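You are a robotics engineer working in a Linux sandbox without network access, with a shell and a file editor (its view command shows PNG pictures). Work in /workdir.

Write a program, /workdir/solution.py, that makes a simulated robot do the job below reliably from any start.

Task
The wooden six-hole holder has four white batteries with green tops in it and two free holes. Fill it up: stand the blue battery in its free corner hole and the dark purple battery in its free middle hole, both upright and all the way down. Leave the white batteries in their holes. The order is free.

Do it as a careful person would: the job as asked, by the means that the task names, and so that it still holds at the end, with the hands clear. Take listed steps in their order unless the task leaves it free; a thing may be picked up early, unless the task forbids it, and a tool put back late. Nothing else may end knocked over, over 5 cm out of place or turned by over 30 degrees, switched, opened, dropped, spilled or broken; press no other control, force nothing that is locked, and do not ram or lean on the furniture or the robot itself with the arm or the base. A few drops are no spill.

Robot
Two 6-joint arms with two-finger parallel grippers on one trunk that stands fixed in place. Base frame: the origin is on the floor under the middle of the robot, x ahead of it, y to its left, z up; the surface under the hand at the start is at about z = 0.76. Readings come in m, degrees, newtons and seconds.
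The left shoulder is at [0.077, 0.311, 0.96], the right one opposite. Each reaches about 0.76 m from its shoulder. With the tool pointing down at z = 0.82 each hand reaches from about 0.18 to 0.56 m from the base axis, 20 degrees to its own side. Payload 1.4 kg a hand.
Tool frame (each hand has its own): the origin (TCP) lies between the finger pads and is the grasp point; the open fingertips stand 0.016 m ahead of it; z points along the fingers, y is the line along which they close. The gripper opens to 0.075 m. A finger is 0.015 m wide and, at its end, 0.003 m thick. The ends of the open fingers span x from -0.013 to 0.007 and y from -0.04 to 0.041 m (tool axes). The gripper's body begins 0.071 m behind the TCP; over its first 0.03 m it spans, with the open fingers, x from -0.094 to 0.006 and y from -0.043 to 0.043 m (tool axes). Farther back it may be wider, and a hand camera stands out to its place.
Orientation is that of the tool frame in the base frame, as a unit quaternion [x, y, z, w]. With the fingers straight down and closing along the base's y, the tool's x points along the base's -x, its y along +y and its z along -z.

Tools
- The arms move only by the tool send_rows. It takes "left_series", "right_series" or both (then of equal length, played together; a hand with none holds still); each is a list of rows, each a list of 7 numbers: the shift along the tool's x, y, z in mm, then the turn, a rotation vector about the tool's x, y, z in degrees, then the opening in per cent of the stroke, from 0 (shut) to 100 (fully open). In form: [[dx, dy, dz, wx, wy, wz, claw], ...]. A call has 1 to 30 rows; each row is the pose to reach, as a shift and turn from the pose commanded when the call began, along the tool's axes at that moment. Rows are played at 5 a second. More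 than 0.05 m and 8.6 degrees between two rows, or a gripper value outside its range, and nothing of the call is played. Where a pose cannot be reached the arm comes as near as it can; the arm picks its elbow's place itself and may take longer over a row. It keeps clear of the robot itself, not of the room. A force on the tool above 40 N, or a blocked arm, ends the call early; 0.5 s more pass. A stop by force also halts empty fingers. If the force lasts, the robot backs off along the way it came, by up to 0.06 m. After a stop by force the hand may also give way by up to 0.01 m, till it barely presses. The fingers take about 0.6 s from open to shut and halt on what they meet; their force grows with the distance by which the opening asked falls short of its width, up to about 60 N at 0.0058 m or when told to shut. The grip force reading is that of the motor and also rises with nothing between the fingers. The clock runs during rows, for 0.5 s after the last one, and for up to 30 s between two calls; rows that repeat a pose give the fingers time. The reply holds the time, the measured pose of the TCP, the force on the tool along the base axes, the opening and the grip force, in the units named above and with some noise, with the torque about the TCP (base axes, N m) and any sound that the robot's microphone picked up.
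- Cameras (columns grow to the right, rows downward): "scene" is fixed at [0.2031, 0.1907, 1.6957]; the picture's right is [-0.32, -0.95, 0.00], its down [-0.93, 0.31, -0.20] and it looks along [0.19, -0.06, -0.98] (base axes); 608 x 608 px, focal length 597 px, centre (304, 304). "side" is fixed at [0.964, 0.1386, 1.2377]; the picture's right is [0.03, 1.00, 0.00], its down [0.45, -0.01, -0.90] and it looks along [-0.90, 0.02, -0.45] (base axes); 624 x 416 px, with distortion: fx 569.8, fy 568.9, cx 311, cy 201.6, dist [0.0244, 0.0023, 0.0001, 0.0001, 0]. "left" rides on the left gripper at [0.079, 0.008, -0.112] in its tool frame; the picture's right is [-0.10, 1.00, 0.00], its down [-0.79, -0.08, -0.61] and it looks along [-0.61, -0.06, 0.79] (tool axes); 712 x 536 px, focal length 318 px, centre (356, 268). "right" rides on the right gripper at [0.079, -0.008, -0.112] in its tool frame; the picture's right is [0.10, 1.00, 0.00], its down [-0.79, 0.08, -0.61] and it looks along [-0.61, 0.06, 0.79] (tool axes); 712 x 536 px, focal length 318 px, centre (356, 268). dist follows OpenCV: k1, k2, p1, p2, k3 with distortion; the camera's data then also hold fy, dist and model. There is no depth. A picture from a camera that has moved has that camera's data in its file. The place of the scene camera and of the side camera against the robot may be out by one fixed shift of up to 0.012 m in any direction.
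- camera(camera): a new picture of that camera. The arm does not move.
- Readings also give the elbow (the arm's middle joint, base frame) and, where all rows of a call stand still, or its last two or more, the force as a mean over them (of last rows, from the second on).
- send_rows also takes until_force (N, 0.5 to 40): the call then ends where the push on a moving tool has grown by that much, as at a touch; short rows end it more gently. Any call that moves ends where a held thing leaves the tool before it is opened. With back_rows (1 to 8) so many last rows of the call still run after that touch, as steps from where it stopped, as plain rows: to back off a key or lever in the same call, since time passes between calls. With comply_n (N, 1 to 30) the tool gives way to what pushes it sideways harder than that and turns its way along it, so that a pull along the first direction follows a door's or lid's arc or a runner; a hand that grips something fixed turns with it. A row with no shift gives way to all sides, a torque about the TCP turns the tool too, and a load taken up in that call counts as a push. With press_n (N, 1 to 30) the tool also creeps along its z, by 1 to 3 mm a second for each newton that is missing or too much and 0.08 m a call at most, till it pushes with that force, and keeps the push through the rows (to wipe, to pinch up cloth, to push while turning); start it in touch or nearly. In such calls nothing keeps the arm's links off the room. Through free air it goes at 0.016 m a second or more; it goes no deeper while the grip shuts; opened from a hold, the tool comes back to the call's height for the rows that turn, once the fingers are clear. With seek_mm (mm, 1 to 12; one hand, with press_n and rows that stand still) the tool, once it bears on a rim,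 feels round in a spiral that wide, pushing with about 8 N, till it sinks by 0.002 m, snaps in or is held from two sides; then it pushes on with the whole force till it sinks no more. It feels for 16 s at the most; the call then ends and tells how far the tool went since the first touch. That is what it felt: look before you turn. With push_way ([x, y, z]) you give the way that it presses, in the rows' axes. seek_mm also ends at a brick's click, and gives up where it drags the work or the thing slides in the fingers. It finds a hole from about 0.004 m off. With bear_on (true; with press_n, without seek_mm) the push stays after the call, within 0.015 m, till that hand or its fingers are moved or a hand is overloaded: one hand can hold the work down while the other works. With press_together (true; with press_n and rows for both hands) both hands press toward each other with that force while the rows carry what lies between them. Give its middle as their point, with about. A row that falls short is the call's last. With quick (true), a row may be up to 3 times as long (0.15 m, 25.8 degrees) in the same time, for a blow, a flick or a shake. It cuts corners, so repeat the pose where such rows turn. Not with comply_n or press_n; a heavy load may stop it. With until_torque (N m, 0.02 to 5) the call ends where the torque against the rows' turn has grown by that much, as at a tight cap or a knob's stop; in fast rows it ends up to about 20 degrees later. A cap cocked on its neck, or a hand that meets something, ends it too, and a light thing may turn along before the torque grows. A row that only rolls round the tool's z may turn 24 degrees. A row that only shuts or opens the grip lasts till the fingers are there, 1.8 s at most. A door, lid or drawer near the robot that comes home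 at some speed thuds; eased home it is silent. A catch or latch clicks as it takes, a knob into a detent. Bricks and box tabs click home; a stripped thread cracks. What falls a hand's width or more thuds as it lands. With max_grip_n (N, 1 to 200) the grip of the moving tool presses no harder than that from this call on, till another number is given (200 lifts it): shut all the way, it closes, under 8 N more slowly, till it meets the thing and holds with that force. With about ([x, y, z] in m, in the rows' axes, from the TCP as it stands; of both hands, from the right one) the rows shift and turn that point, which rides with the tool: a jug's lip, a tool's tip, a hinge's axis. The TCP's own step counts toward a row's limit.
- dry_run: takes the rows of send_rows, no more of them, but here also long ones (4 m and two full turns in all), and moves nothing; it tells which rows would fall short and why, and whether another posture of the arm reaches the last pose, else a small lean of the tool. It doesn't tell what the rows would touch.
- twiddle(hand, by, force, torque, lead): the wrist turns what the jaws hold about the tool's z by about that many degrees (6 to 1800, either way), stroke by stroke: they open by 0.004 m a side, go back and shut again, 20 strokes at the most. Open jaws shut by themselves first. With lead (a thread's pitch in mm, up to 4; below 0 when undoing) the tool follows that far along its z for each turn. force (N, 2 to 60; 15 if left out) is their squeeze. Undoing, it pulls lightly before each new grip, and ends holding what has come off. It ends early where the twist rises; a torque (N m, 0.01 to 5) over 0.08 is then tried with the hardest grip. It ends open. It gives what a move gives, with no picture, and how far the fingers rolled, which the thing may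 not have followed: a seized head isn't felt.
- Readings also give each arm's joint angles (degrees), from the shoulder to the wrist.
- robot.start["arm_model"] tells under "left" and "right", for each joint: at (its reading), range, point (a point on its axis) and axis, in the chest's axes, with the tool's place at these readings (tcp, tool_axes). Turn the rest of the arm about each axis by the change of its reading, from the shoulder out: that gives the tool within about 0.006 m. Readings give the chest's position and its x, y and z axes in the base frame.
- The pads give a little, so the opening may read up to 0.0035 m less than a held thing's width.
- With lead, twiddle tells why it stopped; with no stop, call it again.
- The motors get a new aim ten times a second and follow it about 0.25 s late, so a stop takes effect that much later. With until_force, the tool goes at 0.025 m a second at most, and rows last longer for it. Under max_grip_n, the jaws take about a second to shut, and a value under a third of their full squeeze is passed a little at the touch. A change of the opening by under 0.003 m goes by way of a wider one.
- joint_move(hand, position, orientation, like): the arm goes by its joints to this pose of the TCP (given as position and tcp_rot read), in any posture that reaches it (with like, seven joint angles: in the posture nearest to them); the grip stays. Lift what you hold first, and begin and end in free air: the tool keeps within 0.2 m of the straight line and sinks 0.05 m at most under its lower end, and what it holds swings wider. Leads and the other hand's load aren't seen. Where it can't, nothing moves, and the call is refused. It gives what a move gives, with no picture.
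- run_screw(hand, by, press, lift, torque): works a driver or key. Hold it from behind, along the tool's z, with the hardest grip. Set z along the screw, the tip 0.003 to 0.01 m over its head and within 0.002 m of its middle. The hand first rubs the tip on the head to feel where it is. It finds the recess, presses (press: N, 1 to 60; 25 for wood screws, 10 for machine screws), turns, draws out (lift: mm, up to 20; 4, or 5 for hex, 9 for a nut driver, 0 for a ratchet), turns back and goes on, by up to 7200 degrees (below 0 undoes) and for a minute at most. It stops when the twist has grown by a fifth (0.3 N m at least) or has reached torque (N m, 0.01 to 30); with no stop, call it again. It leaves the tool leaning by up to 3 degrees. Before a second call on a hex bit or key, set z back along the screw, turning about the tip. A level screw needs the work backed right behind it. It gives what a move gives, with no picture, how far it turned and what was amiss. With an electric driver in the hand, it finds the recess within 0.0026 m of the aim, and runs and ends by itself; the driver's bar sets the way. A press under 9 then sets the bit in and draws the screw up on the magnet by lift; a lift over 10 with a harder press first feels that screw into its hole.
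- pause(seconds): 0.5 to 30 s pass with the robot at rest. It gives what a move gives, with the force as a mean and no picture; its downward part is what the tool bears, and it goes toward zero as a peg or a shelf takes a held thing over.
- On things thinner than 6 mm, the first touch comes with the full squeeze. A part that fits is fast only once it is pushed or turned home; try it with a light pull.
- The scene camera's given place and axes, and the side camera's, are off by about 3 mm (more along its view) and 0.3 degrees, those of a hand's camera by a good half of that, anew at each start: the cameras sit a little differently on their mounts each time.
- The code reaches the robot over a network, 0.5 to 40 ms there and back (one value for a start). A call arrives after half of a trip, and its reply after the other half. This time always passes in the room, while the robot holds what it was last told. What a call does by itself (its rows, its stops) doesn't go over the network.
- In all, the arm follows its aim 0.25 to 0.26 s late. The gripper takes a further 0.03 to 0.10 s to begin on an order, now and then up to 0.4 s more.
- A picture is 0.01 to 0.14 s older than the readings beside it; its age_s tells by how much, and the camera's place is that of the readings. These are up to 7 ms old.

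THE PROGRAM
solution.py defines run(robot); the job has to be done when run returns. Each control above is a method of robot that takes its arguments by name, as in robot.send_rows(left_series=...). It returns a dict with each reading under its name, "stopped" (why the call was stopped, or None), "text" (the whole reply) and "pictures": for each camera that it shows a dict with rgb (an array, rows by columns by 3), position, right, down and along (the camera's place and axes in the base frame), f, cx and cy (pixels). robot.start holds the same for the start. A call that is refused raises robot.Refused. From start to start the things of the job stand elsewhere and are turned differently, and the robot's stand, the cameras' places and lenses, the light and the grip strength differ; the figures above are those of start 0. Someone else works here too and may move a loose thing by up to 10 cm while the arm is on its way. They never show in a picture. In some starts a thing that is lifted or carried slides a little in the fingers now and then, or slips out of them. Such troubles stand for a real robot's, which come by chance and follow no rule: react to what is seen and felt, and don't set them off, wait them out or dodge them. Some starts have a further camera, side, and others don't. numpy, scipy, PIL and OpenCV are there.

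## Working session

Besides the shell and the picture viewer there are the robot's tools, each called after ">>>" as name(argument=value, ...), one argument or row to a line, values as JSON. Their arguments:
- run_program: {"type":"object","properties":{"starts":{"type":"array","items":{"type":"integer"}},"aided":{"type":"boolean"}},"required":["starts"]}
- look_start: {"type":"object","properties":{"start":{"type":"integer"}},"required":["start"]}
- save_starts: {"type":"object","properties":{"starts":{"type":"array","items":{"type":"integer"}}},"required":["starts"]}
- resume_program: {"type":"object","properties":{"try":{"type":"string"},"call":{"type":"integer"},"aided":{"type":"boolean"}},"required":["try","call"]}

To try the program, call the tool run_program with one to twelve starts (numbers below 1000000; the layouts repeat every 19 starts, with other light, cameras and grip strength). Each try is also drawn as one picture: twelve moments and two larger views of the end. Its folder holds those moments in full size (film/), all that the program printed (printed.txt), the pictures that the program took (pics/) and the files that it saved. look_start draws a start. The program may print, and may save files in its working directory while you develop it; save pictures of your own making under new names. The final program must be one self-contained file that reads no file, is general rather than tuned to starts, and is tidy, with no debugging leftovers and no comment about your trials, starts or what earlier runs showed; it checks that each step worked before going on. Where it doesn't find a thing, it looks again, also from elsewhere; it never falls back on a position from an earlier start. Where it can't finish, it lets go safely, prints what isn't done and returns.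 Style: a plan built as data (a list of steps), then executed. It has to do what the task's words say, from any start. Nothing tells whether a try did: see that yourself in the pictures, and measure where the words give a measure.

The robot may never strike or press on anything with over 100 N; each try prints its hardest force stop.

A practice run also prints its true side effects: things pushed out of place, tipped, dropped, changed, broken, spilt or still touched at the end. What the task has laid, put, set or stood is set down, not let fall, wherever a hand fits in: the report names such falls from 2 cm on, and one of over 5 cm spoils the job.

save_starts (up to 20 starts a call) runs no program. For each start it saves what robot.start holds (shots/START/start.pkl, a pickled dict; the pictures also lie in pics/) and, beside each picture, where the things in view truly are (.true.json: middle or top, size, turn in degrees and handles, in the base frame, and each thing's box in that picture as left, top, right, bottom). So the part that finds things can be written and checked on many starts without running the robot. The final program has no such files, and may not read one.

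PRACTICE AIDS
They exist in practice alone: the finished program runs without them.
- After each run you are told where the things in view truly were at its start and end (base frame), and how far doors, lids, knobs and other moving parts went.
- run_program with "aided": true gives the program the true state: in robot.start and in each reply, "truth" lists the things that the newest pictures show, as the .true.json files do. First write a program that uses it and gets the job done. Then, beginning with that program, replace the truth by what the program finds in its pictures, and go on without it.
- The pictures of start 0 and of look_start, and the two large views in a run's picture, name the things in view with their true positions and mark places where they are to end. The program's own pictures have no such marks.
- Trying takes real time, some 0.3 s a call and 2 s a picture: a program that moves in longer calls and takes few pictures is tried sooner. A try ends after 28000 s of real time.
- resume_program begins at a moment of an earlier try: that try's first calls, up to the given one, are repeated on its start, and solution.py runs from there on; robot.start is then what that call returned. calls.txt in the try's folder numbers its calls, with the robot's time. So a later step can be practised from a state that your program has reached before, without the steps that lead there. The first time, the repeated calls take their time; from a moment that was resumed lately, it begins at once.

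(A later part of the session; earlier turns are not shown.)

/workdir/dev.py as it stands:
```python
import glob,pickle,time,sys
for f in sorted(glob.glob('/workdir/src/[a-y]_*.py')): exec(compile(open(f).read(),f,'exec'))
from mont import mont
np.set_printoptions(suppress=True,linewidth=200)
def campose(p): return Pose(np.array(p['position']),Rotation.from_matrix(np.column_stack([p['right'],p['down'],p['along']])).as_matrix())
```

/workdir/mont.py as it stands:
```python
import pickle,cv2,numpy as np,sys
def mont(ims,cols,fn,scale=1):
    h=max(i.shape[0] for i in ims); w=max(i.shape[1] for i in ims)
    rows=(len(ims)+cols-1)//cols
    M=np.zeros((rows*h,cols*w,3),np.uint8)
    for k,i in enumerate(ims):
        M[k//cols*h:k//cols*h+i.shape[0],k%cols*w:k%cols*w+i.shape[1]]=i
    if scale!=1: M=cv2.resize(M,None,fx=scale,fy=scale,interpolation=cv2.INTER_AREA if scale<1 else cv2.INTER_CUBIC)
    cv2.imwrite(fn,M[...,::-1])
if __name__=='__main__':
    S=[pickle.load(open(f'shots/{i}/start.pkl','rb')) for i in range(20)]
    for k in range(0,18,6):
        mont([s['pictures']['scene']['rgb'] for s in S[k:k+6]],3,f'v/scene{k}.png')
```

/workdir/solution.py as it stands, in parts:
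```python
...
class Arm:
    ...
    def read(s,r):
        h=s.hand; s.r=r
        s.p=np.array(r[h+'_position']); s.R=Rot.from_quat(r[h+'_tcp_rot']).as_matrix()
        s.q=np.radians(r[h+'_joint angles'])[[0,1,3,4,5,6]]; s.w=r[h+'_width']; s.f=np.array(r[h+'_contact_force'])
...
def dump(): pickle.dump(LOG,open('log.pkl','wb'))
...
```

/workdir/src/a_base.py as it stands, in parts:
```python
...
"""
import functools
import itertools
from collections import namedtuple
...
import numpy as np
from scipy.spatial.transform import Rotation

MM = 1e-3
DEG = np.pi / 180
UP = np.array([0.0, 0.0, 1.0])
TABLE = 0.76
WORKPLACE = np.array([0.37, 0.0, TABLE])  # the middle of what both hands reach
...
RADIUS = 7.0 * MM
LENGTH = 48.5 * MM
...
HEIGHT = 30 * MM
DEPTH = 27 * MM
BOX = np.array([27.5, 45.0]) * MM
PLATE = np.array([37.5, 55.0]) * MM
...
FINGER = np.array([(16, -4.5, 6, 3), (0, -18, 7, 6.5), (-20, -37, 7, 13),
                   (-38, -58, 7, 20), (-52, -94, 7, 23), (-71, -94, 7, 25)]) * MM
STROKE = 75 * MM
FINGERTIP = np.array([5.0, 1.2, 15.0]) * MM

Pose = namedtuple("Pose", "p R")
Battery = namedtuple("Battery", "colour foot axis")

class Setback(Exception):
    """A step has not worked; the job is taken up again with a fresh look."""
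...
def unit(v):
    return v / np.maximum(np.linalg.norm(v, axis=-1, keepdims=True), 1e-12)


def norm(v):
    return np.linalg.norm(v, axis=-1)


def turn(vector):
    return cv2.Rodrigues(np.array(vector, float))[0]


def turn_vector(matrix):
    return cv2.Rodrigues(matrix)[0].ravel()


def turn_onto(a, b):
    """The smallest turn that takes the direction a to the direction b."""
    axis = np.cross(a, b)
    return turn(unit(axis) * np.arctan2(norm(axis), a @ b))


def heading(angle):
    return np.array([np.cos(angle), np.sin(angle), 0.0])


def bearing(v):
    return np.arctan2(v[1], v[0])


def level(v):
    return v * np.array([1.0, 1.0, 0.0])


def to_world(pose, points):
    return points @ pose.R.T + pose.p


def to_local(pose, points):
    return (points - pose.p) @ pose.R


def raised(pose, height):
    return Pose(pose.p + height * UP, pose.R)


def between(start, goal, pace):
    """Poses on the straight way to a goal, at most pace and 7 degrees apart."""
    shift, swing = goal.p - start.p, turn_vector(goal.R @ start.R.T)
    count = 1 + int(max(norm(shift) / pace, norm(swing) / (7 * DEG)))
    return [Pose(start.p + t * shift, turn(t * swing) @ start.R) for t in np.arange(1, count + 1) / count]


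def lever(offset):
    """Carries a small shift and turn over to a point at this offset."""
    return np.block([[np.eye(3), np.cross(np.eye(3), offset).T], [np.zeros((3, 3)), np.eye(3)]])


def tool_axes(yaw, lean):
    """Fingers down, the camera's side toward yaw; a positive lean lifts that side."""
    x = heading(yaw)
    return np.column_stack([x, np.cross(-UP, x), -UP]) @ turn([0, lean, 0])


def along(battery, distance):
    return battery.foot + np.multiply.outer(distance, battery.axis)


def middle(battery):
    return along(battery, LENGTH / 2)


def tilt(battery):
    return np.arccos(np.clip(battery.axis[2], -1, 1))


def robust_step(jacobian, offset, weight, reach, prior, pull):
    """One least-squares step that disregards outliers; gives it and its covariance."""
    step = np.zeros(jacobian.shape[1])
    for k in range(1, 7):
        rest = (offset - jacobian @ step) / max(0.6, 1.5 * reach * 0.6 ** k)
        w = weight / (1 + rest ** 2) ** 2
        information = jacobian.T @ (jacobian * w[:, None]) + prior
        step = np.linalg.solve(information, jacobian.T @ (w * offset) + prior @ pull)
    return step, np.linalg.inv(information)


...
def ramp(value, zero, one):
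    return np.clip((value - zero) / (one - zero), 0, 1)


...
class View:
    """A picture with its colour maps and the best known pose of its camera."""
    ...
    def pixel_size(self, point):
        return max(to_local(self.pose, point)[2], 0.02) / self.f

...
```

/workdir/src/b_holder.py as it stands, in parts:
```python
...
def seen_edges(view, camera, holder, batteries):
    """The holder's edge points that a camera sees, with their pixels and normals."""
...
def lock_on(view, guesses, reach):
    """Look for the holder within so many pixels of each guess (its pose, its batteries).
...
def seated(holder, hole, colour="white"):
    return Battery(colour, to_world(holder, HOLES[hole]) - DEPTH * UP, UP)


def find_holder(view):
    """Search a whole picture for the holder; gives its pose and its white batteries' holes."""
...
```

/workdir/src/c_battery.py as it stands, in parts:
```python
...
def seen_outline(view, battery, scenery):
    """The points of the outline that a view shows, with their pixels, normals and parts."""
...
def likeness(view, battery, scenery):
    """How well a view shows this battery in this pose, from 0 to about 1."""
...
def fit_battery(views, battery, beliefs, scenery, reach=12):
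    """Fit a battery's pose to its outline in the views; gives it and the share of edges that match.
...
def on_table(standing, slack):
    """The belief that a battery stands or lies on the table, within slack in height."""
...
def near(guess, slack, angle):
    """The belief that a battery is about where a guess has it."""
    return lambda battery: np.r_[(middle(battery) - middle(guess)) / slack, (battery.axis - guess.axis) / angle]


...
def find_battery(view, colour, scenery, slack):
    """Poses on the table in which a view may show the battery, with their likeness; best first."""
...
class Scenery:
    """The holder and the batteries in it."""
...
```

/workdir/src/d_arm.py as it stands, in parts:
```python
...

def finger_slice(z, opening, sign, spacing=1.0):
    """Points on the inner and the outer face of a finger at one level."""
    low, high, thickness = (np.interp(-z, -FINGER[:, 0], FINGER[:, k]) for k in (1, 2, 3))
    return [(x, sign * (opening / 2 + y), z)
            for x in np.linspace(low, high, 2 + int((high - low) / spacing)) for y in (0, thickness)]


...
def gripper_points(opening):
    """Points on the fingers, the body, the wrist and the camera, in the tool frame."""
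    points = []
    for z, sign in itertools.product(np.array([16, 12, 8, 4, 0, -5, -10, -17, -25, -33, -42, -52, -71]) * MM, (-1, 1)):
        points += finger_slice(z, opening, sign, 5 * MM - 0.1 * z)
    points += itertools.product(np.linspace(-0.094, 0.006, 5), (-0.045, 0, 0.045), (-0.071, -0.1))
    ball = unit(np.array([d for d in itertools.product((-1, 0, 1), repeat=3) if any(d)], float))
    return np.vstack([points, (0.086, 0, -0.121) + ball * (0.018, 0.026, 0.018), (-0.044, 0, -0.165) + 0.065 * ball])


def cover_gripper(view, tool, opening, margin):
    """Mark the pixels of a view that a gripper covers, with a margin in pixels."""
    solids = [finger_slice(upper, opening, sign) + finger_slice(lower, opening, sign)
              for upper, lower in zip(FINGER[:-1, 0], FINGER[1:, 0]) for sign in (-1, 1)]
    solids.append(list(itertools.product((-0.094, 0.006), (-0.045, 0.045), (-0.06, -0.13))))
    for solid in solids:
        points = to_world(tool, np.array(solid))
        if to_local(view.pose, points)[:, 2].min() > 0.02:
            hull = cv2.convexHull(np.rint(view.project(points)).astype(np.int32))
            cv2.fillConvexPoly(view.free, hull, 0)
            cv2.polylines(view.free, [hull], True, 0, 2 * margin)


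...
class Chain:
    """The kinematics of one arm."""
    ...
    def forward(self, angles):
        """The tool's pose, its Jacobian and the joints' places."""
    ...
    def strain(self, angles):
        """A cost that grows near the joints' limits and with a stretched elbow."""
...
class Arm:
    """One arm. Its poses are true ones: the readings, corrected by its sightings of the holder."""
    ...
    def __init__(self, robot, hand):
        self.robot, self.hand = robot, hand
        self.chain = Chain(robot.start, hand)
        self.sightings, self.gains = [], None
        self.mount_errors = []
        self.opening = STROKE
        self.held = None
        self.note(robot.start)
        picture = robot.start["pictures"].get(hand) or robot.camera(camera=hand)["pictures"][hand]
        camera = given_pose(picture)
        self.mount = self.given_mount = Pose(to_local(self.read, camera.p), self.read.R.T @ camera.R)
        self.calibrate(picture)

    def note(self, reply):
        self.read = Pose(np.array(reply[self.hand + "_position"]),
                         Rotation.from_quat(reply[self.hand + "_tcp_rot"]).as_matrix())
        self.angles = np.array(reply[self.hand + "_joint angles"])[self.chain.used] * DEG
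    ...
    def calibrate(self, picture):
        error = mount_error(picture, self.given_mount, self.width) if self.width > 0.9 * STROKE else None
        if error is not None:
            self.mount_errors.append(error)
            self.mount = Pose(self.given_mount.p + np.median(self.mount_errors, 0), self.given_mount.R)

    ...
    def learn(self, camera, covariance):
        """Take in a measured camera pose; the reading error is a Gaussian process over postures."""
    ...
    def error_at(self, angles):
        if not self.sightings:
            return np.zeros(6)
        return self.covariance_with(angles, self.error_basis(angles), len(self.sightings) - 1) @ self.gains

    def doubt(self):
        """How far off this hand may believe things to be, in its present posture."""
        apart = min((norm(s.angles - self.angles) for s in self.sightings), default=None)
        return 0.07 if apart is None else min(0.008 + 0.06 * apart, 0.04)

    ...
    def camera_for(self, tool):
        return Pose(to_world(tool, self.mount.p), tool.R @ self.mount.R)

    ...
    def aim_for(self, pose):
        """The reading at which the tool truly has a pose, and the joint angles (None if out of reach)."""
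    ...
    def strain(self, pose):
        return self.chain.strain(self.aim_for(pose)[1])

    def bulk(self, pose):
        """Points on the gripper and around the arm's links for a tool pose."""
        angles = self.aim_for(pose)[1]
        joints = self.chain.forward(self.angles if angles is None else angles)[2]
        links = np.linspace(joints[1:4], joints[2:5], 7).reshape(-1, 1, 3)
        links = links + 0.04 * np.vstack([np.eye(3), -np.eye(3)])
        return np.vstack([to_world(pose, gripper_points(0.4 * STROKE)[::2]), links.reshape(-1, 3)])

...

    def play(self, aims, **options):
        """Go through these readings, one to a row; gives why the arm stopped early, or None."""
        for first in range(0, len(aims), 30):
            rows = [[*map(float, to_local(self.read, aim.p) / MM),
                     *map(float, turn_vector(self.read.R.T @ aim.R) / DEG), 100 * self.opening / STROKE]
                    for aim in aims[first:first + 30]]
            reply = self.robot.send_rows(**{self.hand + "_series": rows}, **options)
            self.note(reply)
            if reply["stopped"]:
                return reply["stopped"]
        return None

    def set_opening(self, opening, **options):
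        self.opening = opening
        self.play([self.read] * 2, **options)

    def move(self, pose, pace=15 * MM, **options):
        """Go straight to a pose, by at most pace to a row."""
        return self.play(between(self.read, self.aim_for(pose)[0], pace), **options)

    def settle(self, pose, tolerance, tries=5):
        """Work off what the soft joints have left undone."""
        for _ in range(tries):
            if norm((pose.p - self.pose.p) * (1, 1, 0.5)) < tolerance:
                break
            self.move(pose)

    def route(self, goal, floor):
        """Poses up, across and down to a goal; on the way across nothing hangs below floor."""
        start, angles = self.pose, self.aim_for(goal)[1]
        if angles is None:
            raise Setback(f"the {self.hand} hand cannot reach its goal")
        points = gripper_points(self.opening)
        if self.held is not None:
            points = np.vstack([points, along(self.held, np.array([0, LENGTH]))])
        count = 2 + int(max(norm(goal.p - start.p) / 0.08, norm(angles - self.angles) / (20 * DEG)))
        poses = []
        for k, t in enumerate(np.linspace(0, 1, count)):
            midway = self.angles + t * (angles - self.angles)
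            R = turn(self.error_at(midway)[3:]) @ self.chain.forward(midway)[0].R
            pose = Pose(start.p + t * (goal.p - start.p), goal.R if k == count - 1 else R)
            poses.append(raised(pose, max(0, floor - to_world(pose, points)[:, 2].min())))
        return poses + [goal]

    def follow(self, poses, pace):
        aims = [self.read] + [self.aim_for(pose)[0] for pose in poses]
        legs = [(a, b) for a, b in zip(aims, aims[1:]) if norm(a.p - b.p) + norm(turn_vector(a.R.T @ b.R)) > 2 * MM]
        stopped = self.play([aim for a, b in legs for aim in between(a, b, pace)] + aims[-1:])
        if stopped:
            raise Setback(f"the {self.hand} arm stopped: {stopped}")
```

View /workdir/v/m.png

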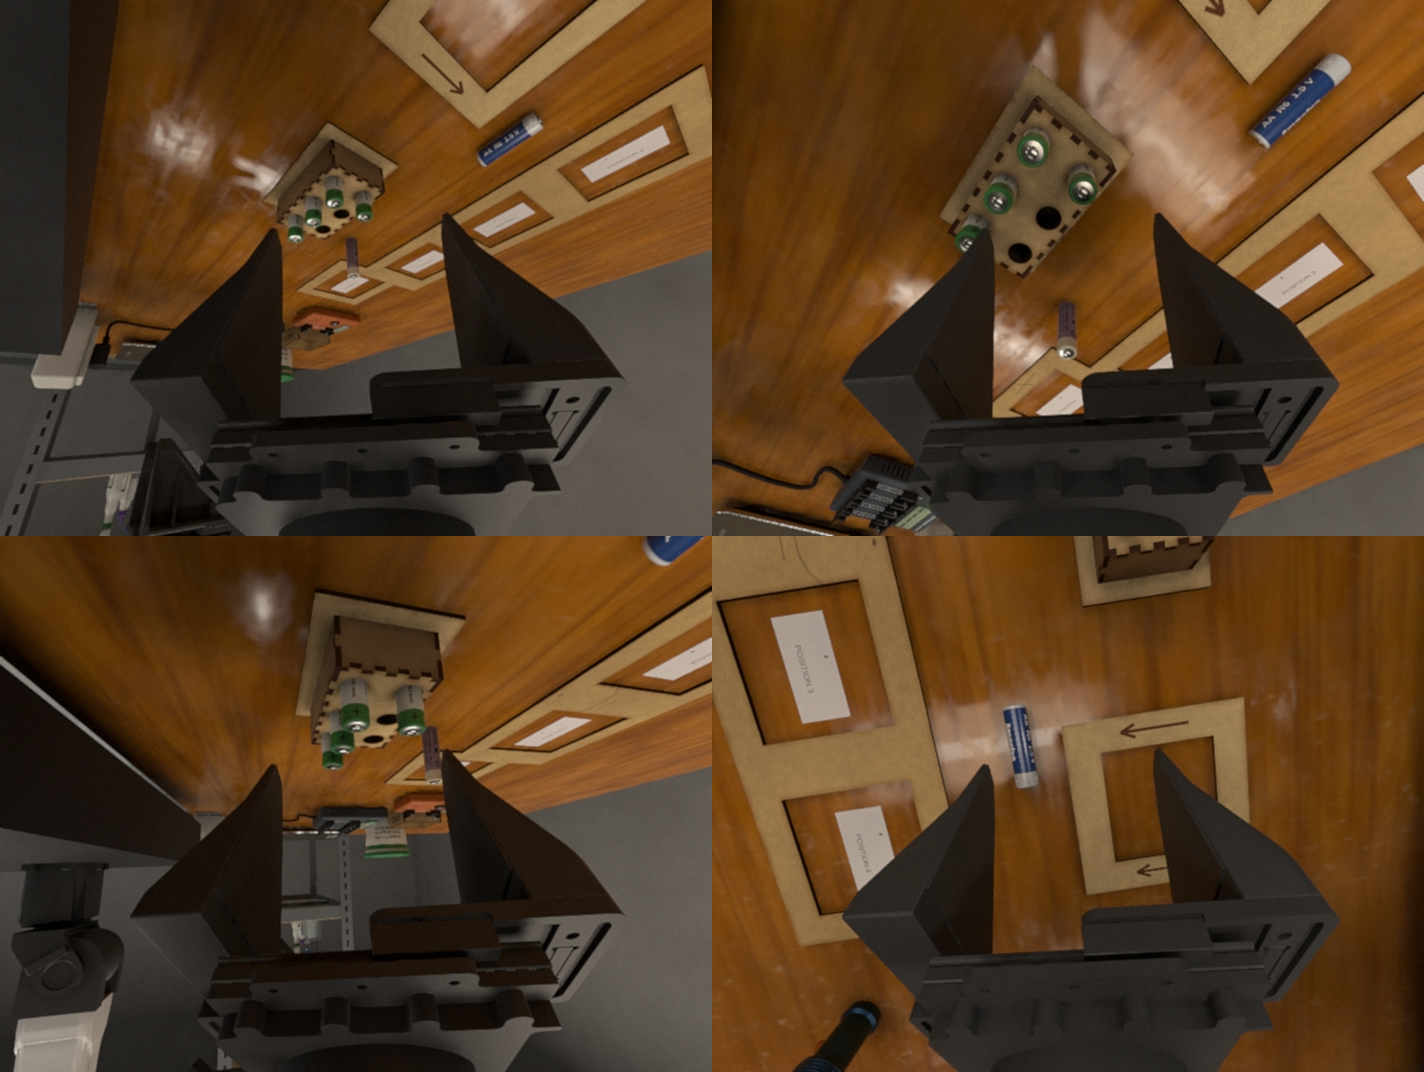

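```bash
cd /workdir; python - <<'EOF'
import re
p='src/a_base.py'; s=open(p).read()
s=s.replace("FINGERTIP = np.array([5.0, 1.2, 15.0]) * MM","FINGERTIP = np.array([5.3, 1.9, 15.2]) * MM")
s=s.replace("import functools\n","import copy\nimport functools\n")
s=s.replace("from scipy.spatial.transform import Rotation\n","from scipy.ndimage import maximum_filter1d\nfrom scipy.spatial import cKDTree\nfrom scipy.spatial.transform import Rotation\n")
s=s.replace('''def robust_step(''','''def carried(tool, battery, goal):
    """The tool's pose after the smallest motion that takes a battery to a goal."""
    R = turn_onto(battery.axis, goal.axis)
    return Pose(goal.foot + R @ (tool.p - battery.foot), R @ tool.R)


def robust_step(''')
open(p,'w').write(s)

p='src/d_arm.py'; s=open(p).read()
s=s.replace('''    ball = unit(np.array([d for d in itertools.product((-1, 0, 1), repeat=3) if any(d)], float))
    return np.vstack([points, (0.086, 0, -0.121) + ball * (0.018, 0.026, 0.018), (-0.044, 0, -0.165) + 0.065 * ball])
''','''    return np.vstack([points, CAMERA, WRIST])
''')
s=s.replace('''def finger_slice(''','''BALL = unit(np.array([d for d in itertools.product((-1, 0, 1), repeat=3) if any(d)], float))
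CAMERA = (0.086, 0, -0.121) + BALL * (0.018, 0.026, 0.018)
WRIST = (-0.044, 0, -0.165) + BALL * 0.065


def finger_slice(''')
s=s.replace('''    solids.append(list(itertools.product((-0.094, 0.006), (-0.045, 0.045), (-0.06, -0.13))))
''','''    solids += [list(itertools.product((-0.094, 0.006), (-0.045, 0.045), (-0.06, -0.13))), CAMERA, WRIST]
''')
s=s.replace('''        self.chain = Chain(robot.start, hand)
''','''        self.side = 1 if hand == "left" else -1
        self.chain = Chain(robot.start, hand)
''')
s=s.replace('''        self.calibrate(picture)

    def note''','''        self.calibrate(picture)
        self.blank_view = View(picture, self.mount)
        cover_gripper(self.blank_view, Pose(np.zeros(3), np.eye(3)), STROKE, 12)

    def note''')
s=s.replace("gripper_points(0.4 * STROKE)[::2]","gripper_points(0.7 * STROKE)")
i=s.index("    def route(")
s=s[:i]+'''    def route(self, goal, floor):
        """Poses up, across and down to a goal; floor(points) tells how low they may hang on the way."""
        start, angles = self.pose, self.aim_for(goal)[1]
        if angles is None:
            raise Setback(f"the {self.hand} hand cannot reach its goal")
        points = gripper_points(STROKE)
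        if self.held is not None:
            points = np.vstack([gripper_points(2 * RADIUS), along(self.held, np.array([0, LENGTH]))])
        count = 2 + int(max(norm(goal.p - start.p) / 0.025, norm(angles - self.angles) / (12 * DEG)))
        poses = []
        for t in np.linspace(0, 1, count)[:-1]:
            midway = self.angles + t * (angles - self.angles)
            R = turn(self.error_at(midway)[3:]) @ self.chain.forward(midway)[0].R
            poses.append(Pose(start.p + t * (goal.p - start.p), R if t else start.R))
        poses.append(goal)
        clouds = [to_world(pose, points) for pose in poses]
        lifts = maximum_filter1d([max(0.0, (floor(cloud) - cloud[:, 2]).max()) for cloud in clouds], 5)
        return [raised(pose, lift) for pose, lift in zip(poses, lifts)] + [goal]

    def follow(self, poses):
        aims = [self.read] + [self.aim_for(pose)[0] for pose in poses]
        legs = [(a, b) for a, b in zip(aims, aims[1:]) if norm(a.p - b.p) + norm(turn_vector(a.R.T @ b.R)) > 2 * MM]
        stopped = self.play([aim for a, b in legs for aim in between(a, b, 30 * MM)] + aims[-1:])
        if stopped:
            raise Setback(f"the {self.hand} arm stopped: {stopped}")

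    def looking_at(self, target, azimuth, elevation, distance, twist=0.0):
        """The tool's pose for a clear view of a target; azimuth and twist count as for the left hand."""
        sight = -np.cos(elevation) * heading(self.side * azimuth) - np.sin(elevation) * UP
        R = tool_axes(self.side * (azimuth + twist), 0)
        sideways = np.clip(sight @ R[:, 1] / np.sin(elevation), -0.4, 0.4)
        R = turn_onto(R @ unit(np.array([-0.27, sideways, 1])), sight) @ R
        return Pose(target - distance * sight - R @ self.mount.p, R)


'''
s=s.replace('''    def play(self, aims''','''    def hold(self, battery):
        pose = self.pose
        self.held = Battery(battery.colour, to_local(pose, battery.foot), battery.axis @ pose.R)

    def play(self, aims''')
s=s.replace('''            self.note(reply)
            if reply["stopped"]:''','''            self.note(reply)
            if self.held is not None and self.width < RADIUS:
                colour, self.held = self.held.colour, None
                raise Setback(f"the {colour} battery is not in the fingers")
            if reply["stopped"]:''')
open(p,'w').write(s)
EOF
cat > src/e_cell.py <<'EOF'
# ---------------------------------------------------------------- looking

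# From where the left hand looks the table over, till all is found; the right one mirrors it.
# Each has the offset from the workplace of what it looks at, azimuth, elevation and distance.
VIEWPOINTS = [((0.0, 0.06), 135, 46, 0.38), ((0.03, 0.10), 160, 66, 0.33), ((0.08, 0.05), 100, 50, 0.36),
              ((-0.06, 0.18), 170, 72, 0.34), ((0.12, 0.26), 180, 55, 0.38)]
HEADROOM = 0.12  # a hand that travels empty keeps this far over the table


def overhead(points):
    return TABLE + HEADROOM


class Cell:
    """The two arms, and what they have seen of the table."""

    def __init__(self, robot):
        self.robot = robot
        self.arms = [Arm(robot, "left"), Arm(robot, "right")]
        self.scenery = None
        self.loose = {}

    def other(self, arm):
        return self.arms[arm is self.arms[0]]

    def holding(self):
        return next((arm for arm in self.arms if arm.held is not None), None)

    def ground(self, points, spread, without=None):
        """The height of the known things under each point, each widened by spread."""
        flat = abs(to_local(self.scenery.holder, points)[:, :2])
        height = np.full(len(points), TABLE)
        height[(flat - PLATE).max(1) < spread] += HEIGHT - DEPTH
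        height[(flat - BOX).max(1) < spread] = TABLE + HEIGHT
        for battery in self.scenery.batteries() + [b for b in self.loose.values() if b.colour != without]:
            spine = along(battery, np.linspace(0, LENGTH, 8))
            over = norm(level(points - spine[:, None])).min(0) < RADIUS + spread
            height[over] = np.maximum(height[over], spine[:, 2].max() + max(RADIUS * np.sin(tilt(battery)), 2 * MM))
        return height

    def look(self, arm):
        """A new view from a hand, locked on the holder if it shows that."""
        picture = self.robot.camera(camera=arm.hand)["pictures"][arm.hand]
        arm.calibrate(picture)
        view = View(picture, arm.camera_for(arm.pose))
        for each in self.arms:
            cover_gripper(view, each.pose, each.width, 2)
        found = self.scenery and self.lock(view, arm.doubt())
        if not found and view.pose.p[2] > TABLE + HEADROOM:
            found = self.search_holder(arm, view)
        if found:
            _, view.pose, covariance = found
            view.locked = True
            arm.learn(view.pose, covariance)
        return view

    def lock(self, view, doubt):
        batteries = self.scenery.batteries() + list(self.loose.values())
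        batteries += [arm.battery() for arm in self.arms if arm.held is not None]
        holder = self.scenery.holder
        return lock_on(view, [(holder, batteries)], min(70, 4 + int(doubt / view.pixel_size(holder.p))))

    def search_holder(self, arm, view):
        """Lock on the holder wherever it is in the view; if that is a new place, go by that from now on."""
        found = find_holder(view)
        if found is None:
            return None
        holder, whites = found
        if self.scenery is None:
            self.scenery = Scenery(holder, whites)
        shift = self.scenery.holder.p - holder.p
        if norm(shift) > arm.doubt() + 5 * MM or self.scenery.holder.R[:, 0] @ holder.R[:, 0] < np.cos(8 * DEG):
            self.scenery.holder = holder
            for each in self.arms:
                each.sightings.clear()
            raise Setback("the holder is not where it was")
        view.pose = Pose(view.pose.p + shift, view.pose.R)
        return self.lock(view, 15 * MM)

    def survey(self):
        """Find the holder and both batteries, from as many viewpoints as it takes."""
        views, self.loose = [], {}
        for offset, azimuth, elevation, distance in VIEWPOINTS:
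            for arm in self.arms:
                target = WORKPLACE + (offset[0], arm.side * offset[1], 0)
                arm.follow(arm.route(arm.looking_at(target, azimuth * DEG, elevation * DEG, distance), overhead))
                if arm.opening < STROKE:
                    arm.set_opening(STROKE)
            views += [self.look(arm) for arm in self.arms]
            if self.scenery and all([self.locate(colour, views) for colour in JOB]):
                return

    def locate(self, colour, views):
        """Note where the views show a battery, loose or in a hole; tells whether they do."""
        scenery = self.scenery
        scenery.filled = {hole: kind for hole, kind in scenery.filled.items() if kind != colour}
        locked = [view for view in views if view.locked]

        def support(battery, others):
            return sum(max(likeness(view, battery, scenery), 0) for view in others)

        for hole in set(scenery.holes.values()) - set(scenery.filled):
            if support(seated(scenery.holder, hole, colour), locked) > 0.35:
                scenery.filled[hole] = colour
                return True
        found = [(score + support(battery, [other for other in locked if other is not view]), battery)
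                 for view in views
                 for score, battery in find_battery(view, colour, scenery, (0.5 if view.locked else 4) * MM)]
        score, battery = max(found, key=lambda f: f[0], default=(0, None))
        if score < 0.25:
            return False
        self.loose[colour] = self.refit(locked, battery, on_table(tilt(battery) < 45 * DEG, MM)) or battery
        return True

    def refit(self, views, battery, beliefs, reach=12):
        """The battery's pose fitted anew, or None if the views do not show it about there."""
        battery, _ = fit_battery(views, battery, beliefs, self.scenery, reach)
        return battery if any(likeness(view, battery, self.scenery) > 0.2 for view in views) else None

    def sight_loose(self, arm, colour):
        """Measure a loose battery anew, and the hand against it."""
        own, other = self.look(arm), self.look(self.other(arm))
        before = self.loose[colour]
        standing = tilt(before) < 45 * DEG
        locked = [view for view in (own, other) if view.locked]
        battery = self.refit(locked, before, on_table(standing, MM))
        if not own.locked:
            known = battery or before
            seen = next((b for score, b in find_battery(own, colour, self.scenery, 5 * MM)
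                         if score > 0.15 and b.axis @ known.axis > np.cos(15 * DEG)
                         and norm(middle(b) - middle(known)) < arm.doubt()), None)
            battery = seen and known
            if seen:
                carry = lever(own.pose.p - middle(seen)) * np.repeat([MM, 10 * DEG], 3)
                arm.learn(Pose(own.pose.p + middle(known) - middle(seen), own.pose.R), carry @ carry.T)
        if battery is None:
            raise Setback(f"the {colour} battery is not where it was")
        self.loose[colour] = battery
        return battery

    def sight_held(self, arm):
        """Measure where the held battery is, with both cameras."""
        own, other = self.look(arm), self.look(self.other(arm))
        tool, guess = arm.pose, arm.battery()

        def in_fingers(battery):
            across = to_local(tool, along(battery, np.array([0, LENGTH])))[:, 1]
            return np.r_[across / MM, near(guess, 4 * MM, 6 * DEG)(battery)]

        battery = self.refit([own], guess, in_fingers, 18)
        if battery is None:
            raise Setback(f"the {guess.colour} battery has shifted in the fingers")
        if own.locked and other.locked:
            battery = self.refit([own, other], battery, near(battery, 3 * MM, 6 * DEG), 8) or battery
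        arm.hold(battery)
        if other.locked and not own.locked:
            battery = self.refit([other], battery, near(battery, 8 * MM, 4 * DEG), 20) or battery
        return battery

    def post_watcher(self, worker, route, battery):
        """Send the other hand to where it is out of the way and sees the holder and the battery's place."""
        arm, scenery = self.other(worker), self.scenery
        at_work = raised(route[-1], -HOVER / 2)
        busy = cKDTree(np.vstack([worker.bulk(pose) for pose in route[::2] + [route[-1], at_work]]))
        spot = middle(battery)
        workers_sight = unit(spot - worker.camera_for(at_work).p)

        def cost(pose):
            hand = to_world(pose, gripper_points(STROKE))
            if hand[:, 2].min() < TABLE + HEADROOM or busy.query(hand)[0].min() < 0.035:
                return np.inf
            view = copy.copy(arm.blank_view)
            view.pose, view.free = arm.camera_for(pose), view.free.copy()
            cover_gripper(view, at_work, 2 * RADIUS, 4)
            holder_seen = len(seen_edges(view, view.pose, scenery.holder, scenery.batteries())[0])
            battery_seen = len(seen_outline(view, battery, scenery)[0])
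            return (1.5 * view.pixel_size(spot) / MM + 3 * ramp(holder_seen, 190, 80) + 3 * ramp(battery_seen, 90, 20)
                    + 1.5 * (unit(spot - view.pose.p) @ workers_sight) ** 2 + norm(pose.p - present.p))

        present = arm.pose
        poses = [arm.looking_at((spot + scenery.holder.p) / 2, *place) for place in itertools.product(
            np.arange(60, 200, 20) * DEG, (38 * DEG, 50 * DEG), (0.25, 0.29, 0.34, 0.42), np.array([-40, 0, 40, 80]) * DEG)]
        options = sorted(((cost(pose), pose) for pose in poses), key=lambda option: option[0])
        best_cost, best = np.inf, None
        for view_cost, pose in options:
            if view_cost < best_cost:
                total = view_cost + 0.3 * arm.strain(pose)
                if total < best_cost and busy.query(arm.bulk(pose))[0].min() > 0.03:
                    best_cost, best = total, pose
        if best is None:
            raise Setback(f"the {arm.hand} hand has nowhere to watch from")
        arm.opening = STROKE
        arm.follow(arm.route(best, overhead))

    def approach(self, arm, goal, battery):
        """Bring a hand to a pose by a battery's place, with the other hand watching."""
        def over_things(points):
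            return self.ground(points, 15 * MM) + 20 * MM

        route = arm.route(goal, overhead if arm.held is None else over_things)
        self.post_watcher(arm, route, battery)
        arm.follow(route)


EOF
cat > src/f_job.py <<'EOF'
# ---------------------------------------------------------------- choosing poses

YAWS = np.arange(0, 360, 15) * DEG


def crowding(cell, pose, opening, colour):
    """A cost that grows as the gripper comes near to anything but the battery it is after."""
    local = gripper_points(opening)
    points, margin = to_world(pose, local), 0.05 * norm(local) - MM
    for spread, cost in ((6 * MM, 0.0), (4 * MM, 0.3), (2.5 * MM, 0.8), (MM, 2.0)):
        if (points[:, 2] - margin > cell.ground(points, spread + margin, colour)).all():
            return cost
    return np.inf


def best_pose(cell, arm, poses, opening, colour):
    """The cost and the pose that suits an arm best."""
    def cost(pose):
        crowded = crowding(cell, pose, opening, colour)
        return crowded if crowded == np.inf else crowded + arm.strain(pose) + arm.strain(raised(pose, HOVER))
    return min(((cost(pose), pose) for pose in poses), key=lambda option: option[0])


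def placings(tool, battery, spot):
    """Tool poses that stand a battery, held as it is, on a spot."""
    upright = carried(tool, battery, Battery(battery.colour, spot, UP))
    return [Pose(spot + turn(yaw * UP) @ (upright.p - spot), turn(yaw * UP) @ upright.R) for yaw in YAWS]


def holds(battery):
    """Ways to hold a battery: for each its cost and the tool poses that give it."""
    if tilt(battery) < 45 * DEG:
        return [(-2 * lean, [Pose(along(battery, LENGTH), tool_axes(yaw, lean)) for yaw in YAWS])
                for lean in (0, -15 * DEG, -30 * DEG)]
    ways = []
    for cost, yaw, lean, distance in ((0, np.pi, 31 * DEG, 41 * MM), (2, 0, -47 * DEG, 43 * MM)):
        R = tool_axes(bearing(battery.axis) + yaw, lean)
        tips = (np.array(finger_slice(FINGER[0, 0], 0, 1)) @ R[2]).min()
        ways.append((cost, [Pose(along(battery, distance) + (MM - RADIUS - tips) * UP, R)]))
    return ways


def choose_grip(cell, battery):
    """The arm, pose and opening to take a battery with, so that it can be set down afterwards."""
    colour, options = battery.colour, []
    spot = cell.scenery.mouth(JOB[colour]) - DEPTH * UP
    if tilt(battery) > 45 * DEG:
        spot = level(middle(battery)) + TABLE * UP
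    for arm, (cost, poses) in itertools.product(cell.arms, holds(battery)):
        cost += best_pose(cell, arm, placings(poses[0], battery, spot), AJAR, colour)[0]
        for extra, opening in ((0, 2.6 * 2 * RADIUS), (0.5, AJAR)):
            grip_cost, grip = best_pose(cell, arm, poses, opening, colour)
            options.append((cost + extra + grip_cost, arm, grip, opening))
    cost, arm, grip, opening = min(options, key=lambda option: option[0])
    if cost == np.inf:
        raise Setback(f"no hand can take the {colour} battery")
    return arm, grip, opening


# ---------------------------------------------------------------- the steps

def pick_up(cell, colour):
    planned = cell.loose[colour]
    arm, grip, opening = choose_grip(cell, planned)
    cell.approach(arm, raised(grip, HOVER), planned)
    for height in (HOVER / 2, 3 * MM, 0):
        battery = cell.sight_loose(arm, colour)
        goal = raised(carried(grip, planned, battery), height)
        arm.opening = opening
        arm.settle(raised(goal, arm.pose.p[2] - goal.p[2]), 2 * MM)
        if arm.move(goal, 8 * MM, until_force=GUARD):
            raise Setback(f"the hand has met something on its way to the {colour} battery")
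        arm.settle(goal, 0.8 * MM, 2)
    arm.hold(cell.loose.pop(colour))
    arm.set_opening(0)


def line_up(cell, arm, spot, tolerance, tries=4):
    """Bring the held battery upright with its foot at a spot; gives where it was last seen."""
    for attempt in range(tries + 1):
        battery = cell.sight_held(arm)
        off = battery.foot - spot
        if attempt == tries or (norm(off * (1, 1, 0.25)) < tolerance and tilt(battery) < tolerance / (25 * MM)):
            return battery
        arm.settle(carried(arm.pose, battery, Battery(battery.colour, spot, UP)), 0.6 * tolerance)


def lower(arm, battery, spot, pace, **options):
    """Move the held battery, as it is, till its foot is at a spot; gives why it stopped early."""
    pose = arm.pose
    return arm.move(Pose(pose.p + spot - battery.foot, pose.R), pace, **options)


def let_go(arm, opening):
    arm.held = None
    arm.set_opening(opening)
    arm.move(raised(arm.pose, HOVER), 6 * MM)


def stand_up(cell, colour):
    arm = cell.holding()
    battery = arm.battery()
    spot = level(middle(battery)) + TABLE * UP
    cost, pose = best_pose(cell, arm, placings(arm.pose, battery, spot), STROKE / 2, colour)
    if cost == np.inf:
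        raise Setback(f"there is no way to stand the {colour} battery up")
    cell.approach(arm, raised(pose, HOVER / 2), Battery(colour, spot, UP))
    battery = line_up(cell, arm, spot + 15 * MM * UP, 2 * MM, 2)
    lower(arm, battery, spot + 4 * MM * UP, 4 * MM)
    battery = line_up(cell, arm, spot + 4 * MM * UP, 1.5 * MM, 1)
    lower(arm, battery, level(battery.foot) + (TABLE - 3 * MM) * UP, 2 * MM, until_force=GUARD)
    cell.loose[colour] = Battery(colour, level(battery.foot) + TABLE * UP, UP)
    let_go(arm, STROKE / 2)
    arm.follow(arm.route(arm.pose, overhead)[:1])


def insert(cell, colour):
    arm, scenery = cell.holding(), cell.scenery
    mouth = scenery.mouth(JOB[colour])
    cost, pose = best_pose(cell, arm, placings(arm.pose, arm.battery(), mouth - DEPTH * UP), AJAR, colour)
    if cost == np.inf:
        raise Setback(f"the {colour} battery cannot be put in as it is held")
    cell.approach(arm, raised(pose, DEPTH + 25 * MM), Battery(colour, mouth, UP))
    battery = line_up(cell, arm, mouth + 12 * MM * UP, MM, 2)
    for attempt in range(4):
        lower(arm, battery, mouth + 3 * MM * UP, 4 * MM)
        battery = line_up(cell, arm, mouth + 2 * MM * UP, 0.4 * MM)
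        lower(arm, battery, battery.foot - 8 * MM * UP, 2 * MM, until_force=GUARD)
        battery = cell.sight_held(arm)
        if battery.foot[2] < mouth[2] - 2.5 * MM:
            break
    else:
        raise Setback(f"the {colour} battery has not gone into its hole")
    lower(arm, battery, mouth - (DEPTH + 2 * MM) * UP, 3 * MM, until_force=GUARD)
    battery = cell.sight_held(arm)
    scenery.filled[scenery.holes[JOB[colour]]] = colour
    let_go(arm, AJAR)


def make_plan(cell):
    """The steps that are still to do, as (action, colour); a standing battery comes first."""
    plan = []
    for colour, battery in sorted(cell.loose.items(), key=lambda item: tilt(item[1])):
        if tilt(battery) > 45 * DEG:
            plan += [(pick_up, colour), (stand_up, colour)]
        plan += [(pick_up, colour), (insert, colour)]
    return plan


def run(robot):
    cell = Cell(robot)
    for _ in range(3):
        try:
            cell.survey()
            plan = make_plan(cell)
            if not plan:
                break
            for action, colour in plan:
                action(cell, colour)
        except Setback as setback:
            print(f"Setback: {setback}.")
            if cell.holding():
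                break


EOF
python - <<'EOF'
p='/workdir/src/a_base.py'; s=open(p).read()
s=s.replace('''MM = 1e-3
''','''JOB = {"purple": "middle", "blue": "corner"}

MM = 1e-3
''',1)
s=s.replace('''
Pose = namedtuple''','''
AJAR = 22 * MM  # an opening that frees a battery and fits between its neighbours
HOVER = 50 * MM
GUARD = 16  # N; a push that ends a move near things

Pose = namedtuple''',1)
open(p,'w').write(s)
EOF
cat > debug.py <<'EOF'

# ================= debug layer (never part of the final file)
import pickle, time, traceback
np.set_printoptions(suppress=True, linewidth=200, precision=1)
_OUT=open('dbg.txt','w'); _LOG=[]; _S={'n':0,'truth':{}, 'cell':None,'t':0}
def dbg(*a): print(f"[{_S['n']} {_S['t']:.0f}s]",*a,file=_OUT); _OUT.flush()
class _Spy:
    def __init__(s,r): s._r=r; s.start=r.start; s.Refused=r.Refused; s._tr(r.start)
    def _tr(s,rep):
        for t in rep.get('truth') or []:
            if t['name']=='zinc carbon battery': _S['truth']['blue']=t
            if t['name']=='alkaline battery': _S['truth']['purple']=t
            if t['name']=='wooden battery holder': _S['truth']['H']=t
    def __getattr__(s,n):
        def f(**k):
            rep=getattr(s._r,n)(**k); _S['n']+=1; s._tr(rep); _S['t']=rep.get('time_s',_S['t'])
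            if n=='send_rows':
                h='left' if 'left_series' in k else 'right'; rows=k[h+'_series']
                dbg('   mv',h[0],len(rows),np.array(rows[-1]),{a:b for a,b in k.items() if 'series' not in a},'->',np.array(rep[h+'_position'])/MM,'F',np.array(rep[h+'_contact_force']),'w %.1f'%(rep[h+'_width']/MM),rep['stopped'] or '')
                if 'seek_mm' in k or 'press_n' in k: dbg([l for l in rep['text'].split('\n') if not l.startswith(('left_','right_','chest','time','truth'))])
            if n=='camera': _S['pic']=rep['pictures'][k['camera']]
            return rep
        return f
def _true(colour):
    T=_S['truth']; c=_S['cell']
    if colour not in T or 'H' not in T or c.scenery is None: return None
    H=Pose(np.array(T['H']['centre'])+15*MM*UP,turn((T['H']['yaw']-90)*DEG*UP))
    return to_world(c.scenery.holder,to_local(H,np.array(T[colour]['centre']))),T[colour].get('tilt')
def _bat(b):
    if b is None: return 'None'
    t=_true(b.colour)
    return f"{b.colour} foot {b.foot/MM} axis {b.axis/DEG}"+(f" ERR {(along(b,25*MM)-t[0])/MM} truetilt {t[1]}" if t else '')
def _ori(p): return f"{p.p/MM} yaw {bearing(p.R[:,0])/DEG%360:.0f} lean {np.arcsin(p.R[2,0])/DEG:.0f}"
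def _wrap(owner,name,after=None,before=None):
    old=owner[name] if isinstance(owner,dict) else getattr(owner,name)
    def new(*a,**k):
        if before: before(*a,**k)
        t=time.process_time(); r=old(*a,**k); _S['cpu']=time.process_time()-t
        if after: after(r,*a,**k)
        return r
    new.__name__=name
    if isinstance(owner,dict): owner[name]=new
    else: setattr(owner,name,new)
def _b_look(c,arm): _S['cell']=c; _S['prior']=arm.pose
def _a_look(v,c,arm):
    e=arm.error_at(arm.angles)
    dbg('  look',arm.hand[0],'LOCK' if v.locked else 'free','jump',(arm.pose.p-_S['prior'].p)/MM,turn_vector(arm.pose.R@_S['prior'].R.T)/DEG,'err',e[:3]/MM,e[3:]/DEG)
    pic={k:v_ for k,v_ in _S['pic'].items() if k!='rgb'}
    _LOG.append(dict(n=_S['n'],hand=arm.hand,pic=pic,pose=tuple(v.pose),prior=tuple(arm.camera_for(_S['prior'])),locked=v.locked,free=np.packbits(v.free),tools=[(tuple(a.pose),a.width) for a in c.arms],
        holder=c.scenery and tuple(c.scenery.holder),filled=c.scenery and dict(c.scenery.filled),guess=[tuple(b) for b in list(c.loose.values())+[a.battery() for a in c.arms if a.held is not None]],fit=None))
def _a_sight(b,c,arm,*a,**k):
    dbg(' sight',_bat(b), ('held %s %s'%(arm.held.foot/MM,arm.held.axis/DEG)) if arm.held is not None else '')
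    for l in _LOG[-2:]: l['fit']=b and tuple(b)
_wrap(Cell,'look',_a_look,_b_look); _wrap(Cell,'sight_loose',_a_sight); _wrap(Cell,'sight_held',_a_sight)
_wrap(Cell,'survey',lambda r,c,*a:dbg('SURVEY',c.scenery and (c.scenery.holder.p/MM,round(bearing(c.scenery.holder.R[:,0])/DEG,1),c.scenery.filled,[c.scenery.mouth(n)/MM for n in JOB.values()]),[_bat(b) for b in c.loose.values()]))
_wrap(Cell,'post_watcher',lambda r,c,w,route,b:dbg(' watcher',_ori(c.other(w).pose),'cam-spot',(c.other(w).camera_for(c.other(w).pose).p-middle(b))/MM,'goal',_ori(route[-1]),'cpu %.1f'%_S['cpu']))
_wrap(globals(),'choose_grip',lambda r,*a:dbg(' grip',r[0].hand,_ori(r[1]),r[2],'cpu %.1f'%_S['cpu']))
for _n in ('pick_up','stand_up','insert','lay_down','check_seated','put_down'):
    if _n in globals(): _wrap(globals(),_n,None,lambda c,*a,_n=_n:dbg('STEP',_n,*a))
_wrap(Setback,'__init__',None,lambda s,*a:dbg('SETBACK',*a))
_run=run
def run(robot):
    try: _run(_Spy(robot))
    except Exception: dbg(traceback.format_exc()); print(traceback.format_exc()[-600:])
    finally: dbg('END cpu',time.process_time()); pickle.dump(_LOG,open('log.pkl','wb'))
EOF
cat > build.sh <<'EOF'
#!/bin/bash
cd /workdir
if [ "$1" = final ]; then cat src/[a-z]_*.py | python -c "import sys; print(sys.stdin.read().rstrip())" > solution.py; else cat src/[a-z]_*.py debug.py $1 > solution.py; fi
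python -m py_compile solution.py && wc -l solution.py
EOF
chmod +x build.sh; ./build.sh
cat > t15.py <<'EOF'
from dev import *
import json
class Rb: pass
def mk(i):
    r=Rb(); r.start=pickle.load(open(f'shots/{i}/start.pkl','rb')); c=Cell(r)
    T={}
    for f in glob.glob(f'shots/{i}/pics/*.true.json'):
        for t in json.load(open(f))['things']: T[t['name']]=t
    H=np.array(T['wooden battery holder']['centre'])+15*MM*UP
    c.scenery=Scenery(Pose(H,np.eye(3)),(2,3,4,5))
    c.loose['blue']=Battery('blue',level(H)+[.087,.13-.025,.767],np.array([0,1.,0]))
    if 'alkaline battery' in T: c.loose['purple']=Battery('purple',np.array(T['alkaline battery']['centre'])-.025*UP,UP)
    return c
def ori(p): return f"{(p.p/MM).round()} yaw {bearing(p.R[:,0])/DEG%360:.0f} lean {np.arcsin(p.R[2,0])/DEG:.0f}"
if __name__=='__main__':
  for i in range(19):
    c=mk(i)
    for col in ('purple','blue'):
        if col not in c.loose: continue
        b=c.loose[col]; t=time.time()
        try:
            arm,g,o=choose_grip(c,b)
            spot=c.scenery.mouth(JOB[col])-DEPTH*UP if col=='purple' else level(middle(b))+TABLE*UP
            k,p=best_pose(c,arm,placings(g,b,spot),AJAR,col)
            print(i,col,arm.hand,ori(g),round(o,3),round(arm.strain(g),2),'|',round(k,2),ori(p),round(time.time()-t,1))
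        except Setback as e: print(i,col,e)
        del c.loose[col]
EOF
python t15.py
```

```text
1344 solution.py
0 purple right [429. -56. 808.] yaw 285 lean 0 0.036 0.18 | 0.39 [338.  -5. 812.] yaw 255 lean 0 2.1
0 blue left [410. 141. 777.] yaw 270 lean 31 0.036 0.54 | 0.7 [413. 134. 801.] yaw 75 lean -59 0.6
1 purple right [ 404. -121.  808.] yaw 210 lean 0 0.036 0.0 | 0.33 [338. -55. 812.] yaw 195 lean 0 2.2
1 blue left [410.  91. 777.] yaw 270 lean 31 0.036 0.65 | 0.51 [413.  84. 801.] yaw 75 lean -59 0.6
2 purple right [406. -63. 808.] yaw 255 lean 0 0.036 0.07 | 0.33 [338. -55. 812.] yaw 195 lean 0 2.1
2 blue left [410.  91. 777.] yaw 270 lean 31 0.036 0.65 | 0.51 [413.  84. 801.] yaw 75 lean -59 0.6Traceback (most recent call last):
  File "/workdir/t15.py", line 17, in <module>
    c=mk(i)
  File "/workdir/t15.py", line 9, in mk
    H=np.array(T['wooden battery holder']['centre'])+15*MM*UP
               ~^^^^^^^^^^^^^^^^^^^^^^^^^
KeyError: 'wooden battery holder'
```

```bash
cd /workdir; python - <<'EOF'
s=open('t15.py').read()
s=s.replace("    H=np.array(T['wooden battery holder']['centre'])+15*MM*UP\n","""    if 'wooden battery holder' in T: H=np.array(T['wooden battery holder']['centre'])+15*MM*UP
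    elif 'zinc carbon battery' in T: H=level(np.array(T['zinc carbon battery']['centre']))-[.087,.13,-.79]
    else: H=np.array(T['wooden battery holder front middle hole']['top'])+[-.015,0,.027]
""")
open('t15.py','w').write(s)
EOF
python t15.py
```

```text
0 purple right [429. -56. 808.] yaw 285 lean 0 0.036 0.18 | 0.39 [338.  -5. 812.] yaw 255 lean 0 2.1
0 blue left [410. 141. 777.] yaw 270 lean 31 0.036 0.54 | 0.7 [413. 134. 801.] yaw 75 lean -59 0.6
1 purple right [ 404. -121.  808.] yaw 210 lean 0 0.036 0.0 | 0.33 [338. -55. 812.] yaw 195 lean 0 2.2
1 blue left [410.  91. 777.] yaw 270 lean 31 0.036 0.65 | 0.51 [413.  84. 801.] yaw 75 lean -59 0.6
2 purple right [406. -63. 808.] yaw 255 lean 0 0.036 0.07 | 0.33 [338. -55. 812.] yaw 195 lean 0 2.1
2 blue left [410.  91. 777.] yaw 270 lean 31 0.036 0.65 | 0.51 [413.  84. 801.] yaw 75 lean -59 0.6
3 purple right [ 428. -154.  808.] yaw 195 lean 0 0.036 0.0 | 0.33 [338. -55. 812.] yaw 195 lean 0 2.2
3 blue left [410.  91. 777.] yaw 270 lean 31 0.036 0.65 | 0.51 [413.  84. 801.] yaw 75 lean -59 0.6
4 purple left [439.  -9. 808.] yaw 135 lean -15 0.036 0.12 | 0.01 [338. -55. 812.] yaw 135 lean -15 2.1
4 blue left [410.  91. 777.] yaw 270 lean 31 0.036 0.65 | 0.51 [413.  84. 801.] yaw 75 lean -59 0.6
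5 purple right [403. -76. 808.] yaw 195 lean 0 0.036 0.03 | 0.39 [338.  -5. 812.] yaw 255 lean 0 2.1
5 blue left [410. 141. 777.] yaw 270 lean 31 0.036 0.54 | 0.7 [413. 134. 801.] yaw 75 lean -59 0.6
6 purple right [ 320. -144.  808.] yaw 210 lean 0 0.036 0.17 | 0.33 [338. -55. 812.] yaw 195 lean 0 2.1
6 blue left [410.  91. 777.] yaw 270 lean 31 0.036 0.65 | 0.51 [413.  84. 801.] yaw 75 lean -59 0.6
7 purple right [ 470. -118.  808.] yaw 285 lean 0 0.036 0.21 | 0.35 [388. -55. 812.] yaw 135 lean 0 2.3
7 blue left [460.  91. 777.] yaw 270 lean 31 0.036 0.35 | 0.32 [460.  84. 801.] yaw 90 lean -59 0.6
8 purple left [378.  82. 808.] yaw 150 lean 0 0.036 0.0 | 0.16 [338.  -5. 812.] yaw 135 lean 0 2.1
8 blue left [410. 141. 777.] yaw 270 lean 31 0.036 0.54 | 0.7 [413. 134. 801.] yaw 75 lean -59 0.6
9 purple right [ 473. -107.  808.] yaw 210 lean -15 0.036 0.0 | 0.33 [388. -55. 812.] yaw 195 lean -15 2.3
9 blue left [460.  91. 777.] yaw 270 lean 31 0.036 0.35 | 0.32 [460.  84. 801.] yaw 90 lean -59 0.6
10 purple right [389. -36. 808.] yaw 270 lean 0 0.036 0.08 | 0.39 [338.  -5. 812.] yaw 255 lean 0 2.0
10 blue left [410. 141. 777.] yaw 270 lean 31 0.036 0.54 | 0.7 [413. 134. 801.] yaw 75 lean -59 0.6
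11 purple left [452.  44. 808.] yaw 150 lean -15 0.036 0.01 | 0.01 [338. -55. 812.] yaw 135 lean -15 2.2
11 blue left [410.  91. 777.] yaw 270 lean 31 0.036 0.65 | 0.51 [413.  84. 801.] yaw 75 lean -59 0.6
12 purple right [ 335. -137.  808.] yaw 210 lean 0 0.036 0.09 | 0.33 [338. -55. 812.] yaw 195 lean 0 2.2
12 blue left [410.  91. 777.] yaw 270 lean 31 0.036 0.65 | 0.51 [413.  84. 801.] yaw 75 lean -59 0.6
13 purple right [ 407. -219.  808.] yaw 195 lean 0 0.036 0.0 | 0.3 [ 388. -105.  812.] yaw 135 lean 0 2.4
13 blue left [460.  41. 777.] yaw 270 lean 31 0.036 1.03 | 0.23 [460.  34. 801.] yaw 90 lean -59 0.6
14 purple right [ 470. -131.  808.] yaw 120 lean 0 0.036 0.2 | 0.35 [388. -55. 812.] yaw 135 lean 0 2.3
14 blue left [460.  91. 777.] yaw 270 lean 31 0.036 0.35 | 0.32 [460.  84. 801.] yaw 90 lean -59 0.6
15 purple right [ 404. -131.  808.] yaw 210 lean 0 0.036 0.0 | 0.33 [338. -55. 812.] yaw 195 lean 0 2.3
15 blue left [410.  91. 777.] yaw 270 lean 31 0.036 0.65 | 0.51 [413.  84. 801.] yaw 75 lean -59 0.6
16 purple left [444.  47. 808.] yaw 150 lean -15 0.036 0.0 | 0.0 [338.  -5. 812.] yaw 135 lean -15 2.1
16 blue left [410. 141. 777.] yaw 270 lean 31 0.036 0.53 | 0.71 [413. 134. 801.] yaw 75 lean -59 0.6
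17 purple right [417. -75. 808.] yaw 165 lean 0 0.036 0.08 | 0.39 [338.  -5. 812.] yaw 255 lean 0 2.1
17 blue left [410. 141. 777.] yaw 270 lean 31 0.036 0.54 | 0.7 [413. 134. 801.] yaw 75 lean -59 0.6
18 purple right [ 379. -106.  808.] yaw 210 lean 0 0.036 0.0 | 0.39 [338.  -5. 812.] yaw 255 lean 0 2.1
18 blue left [410. 141. 777.] yaw 270 lean 31 0.036 0.54 | 0.7 [413. 134. 801.] yaw 75 lean -59 0.6
```

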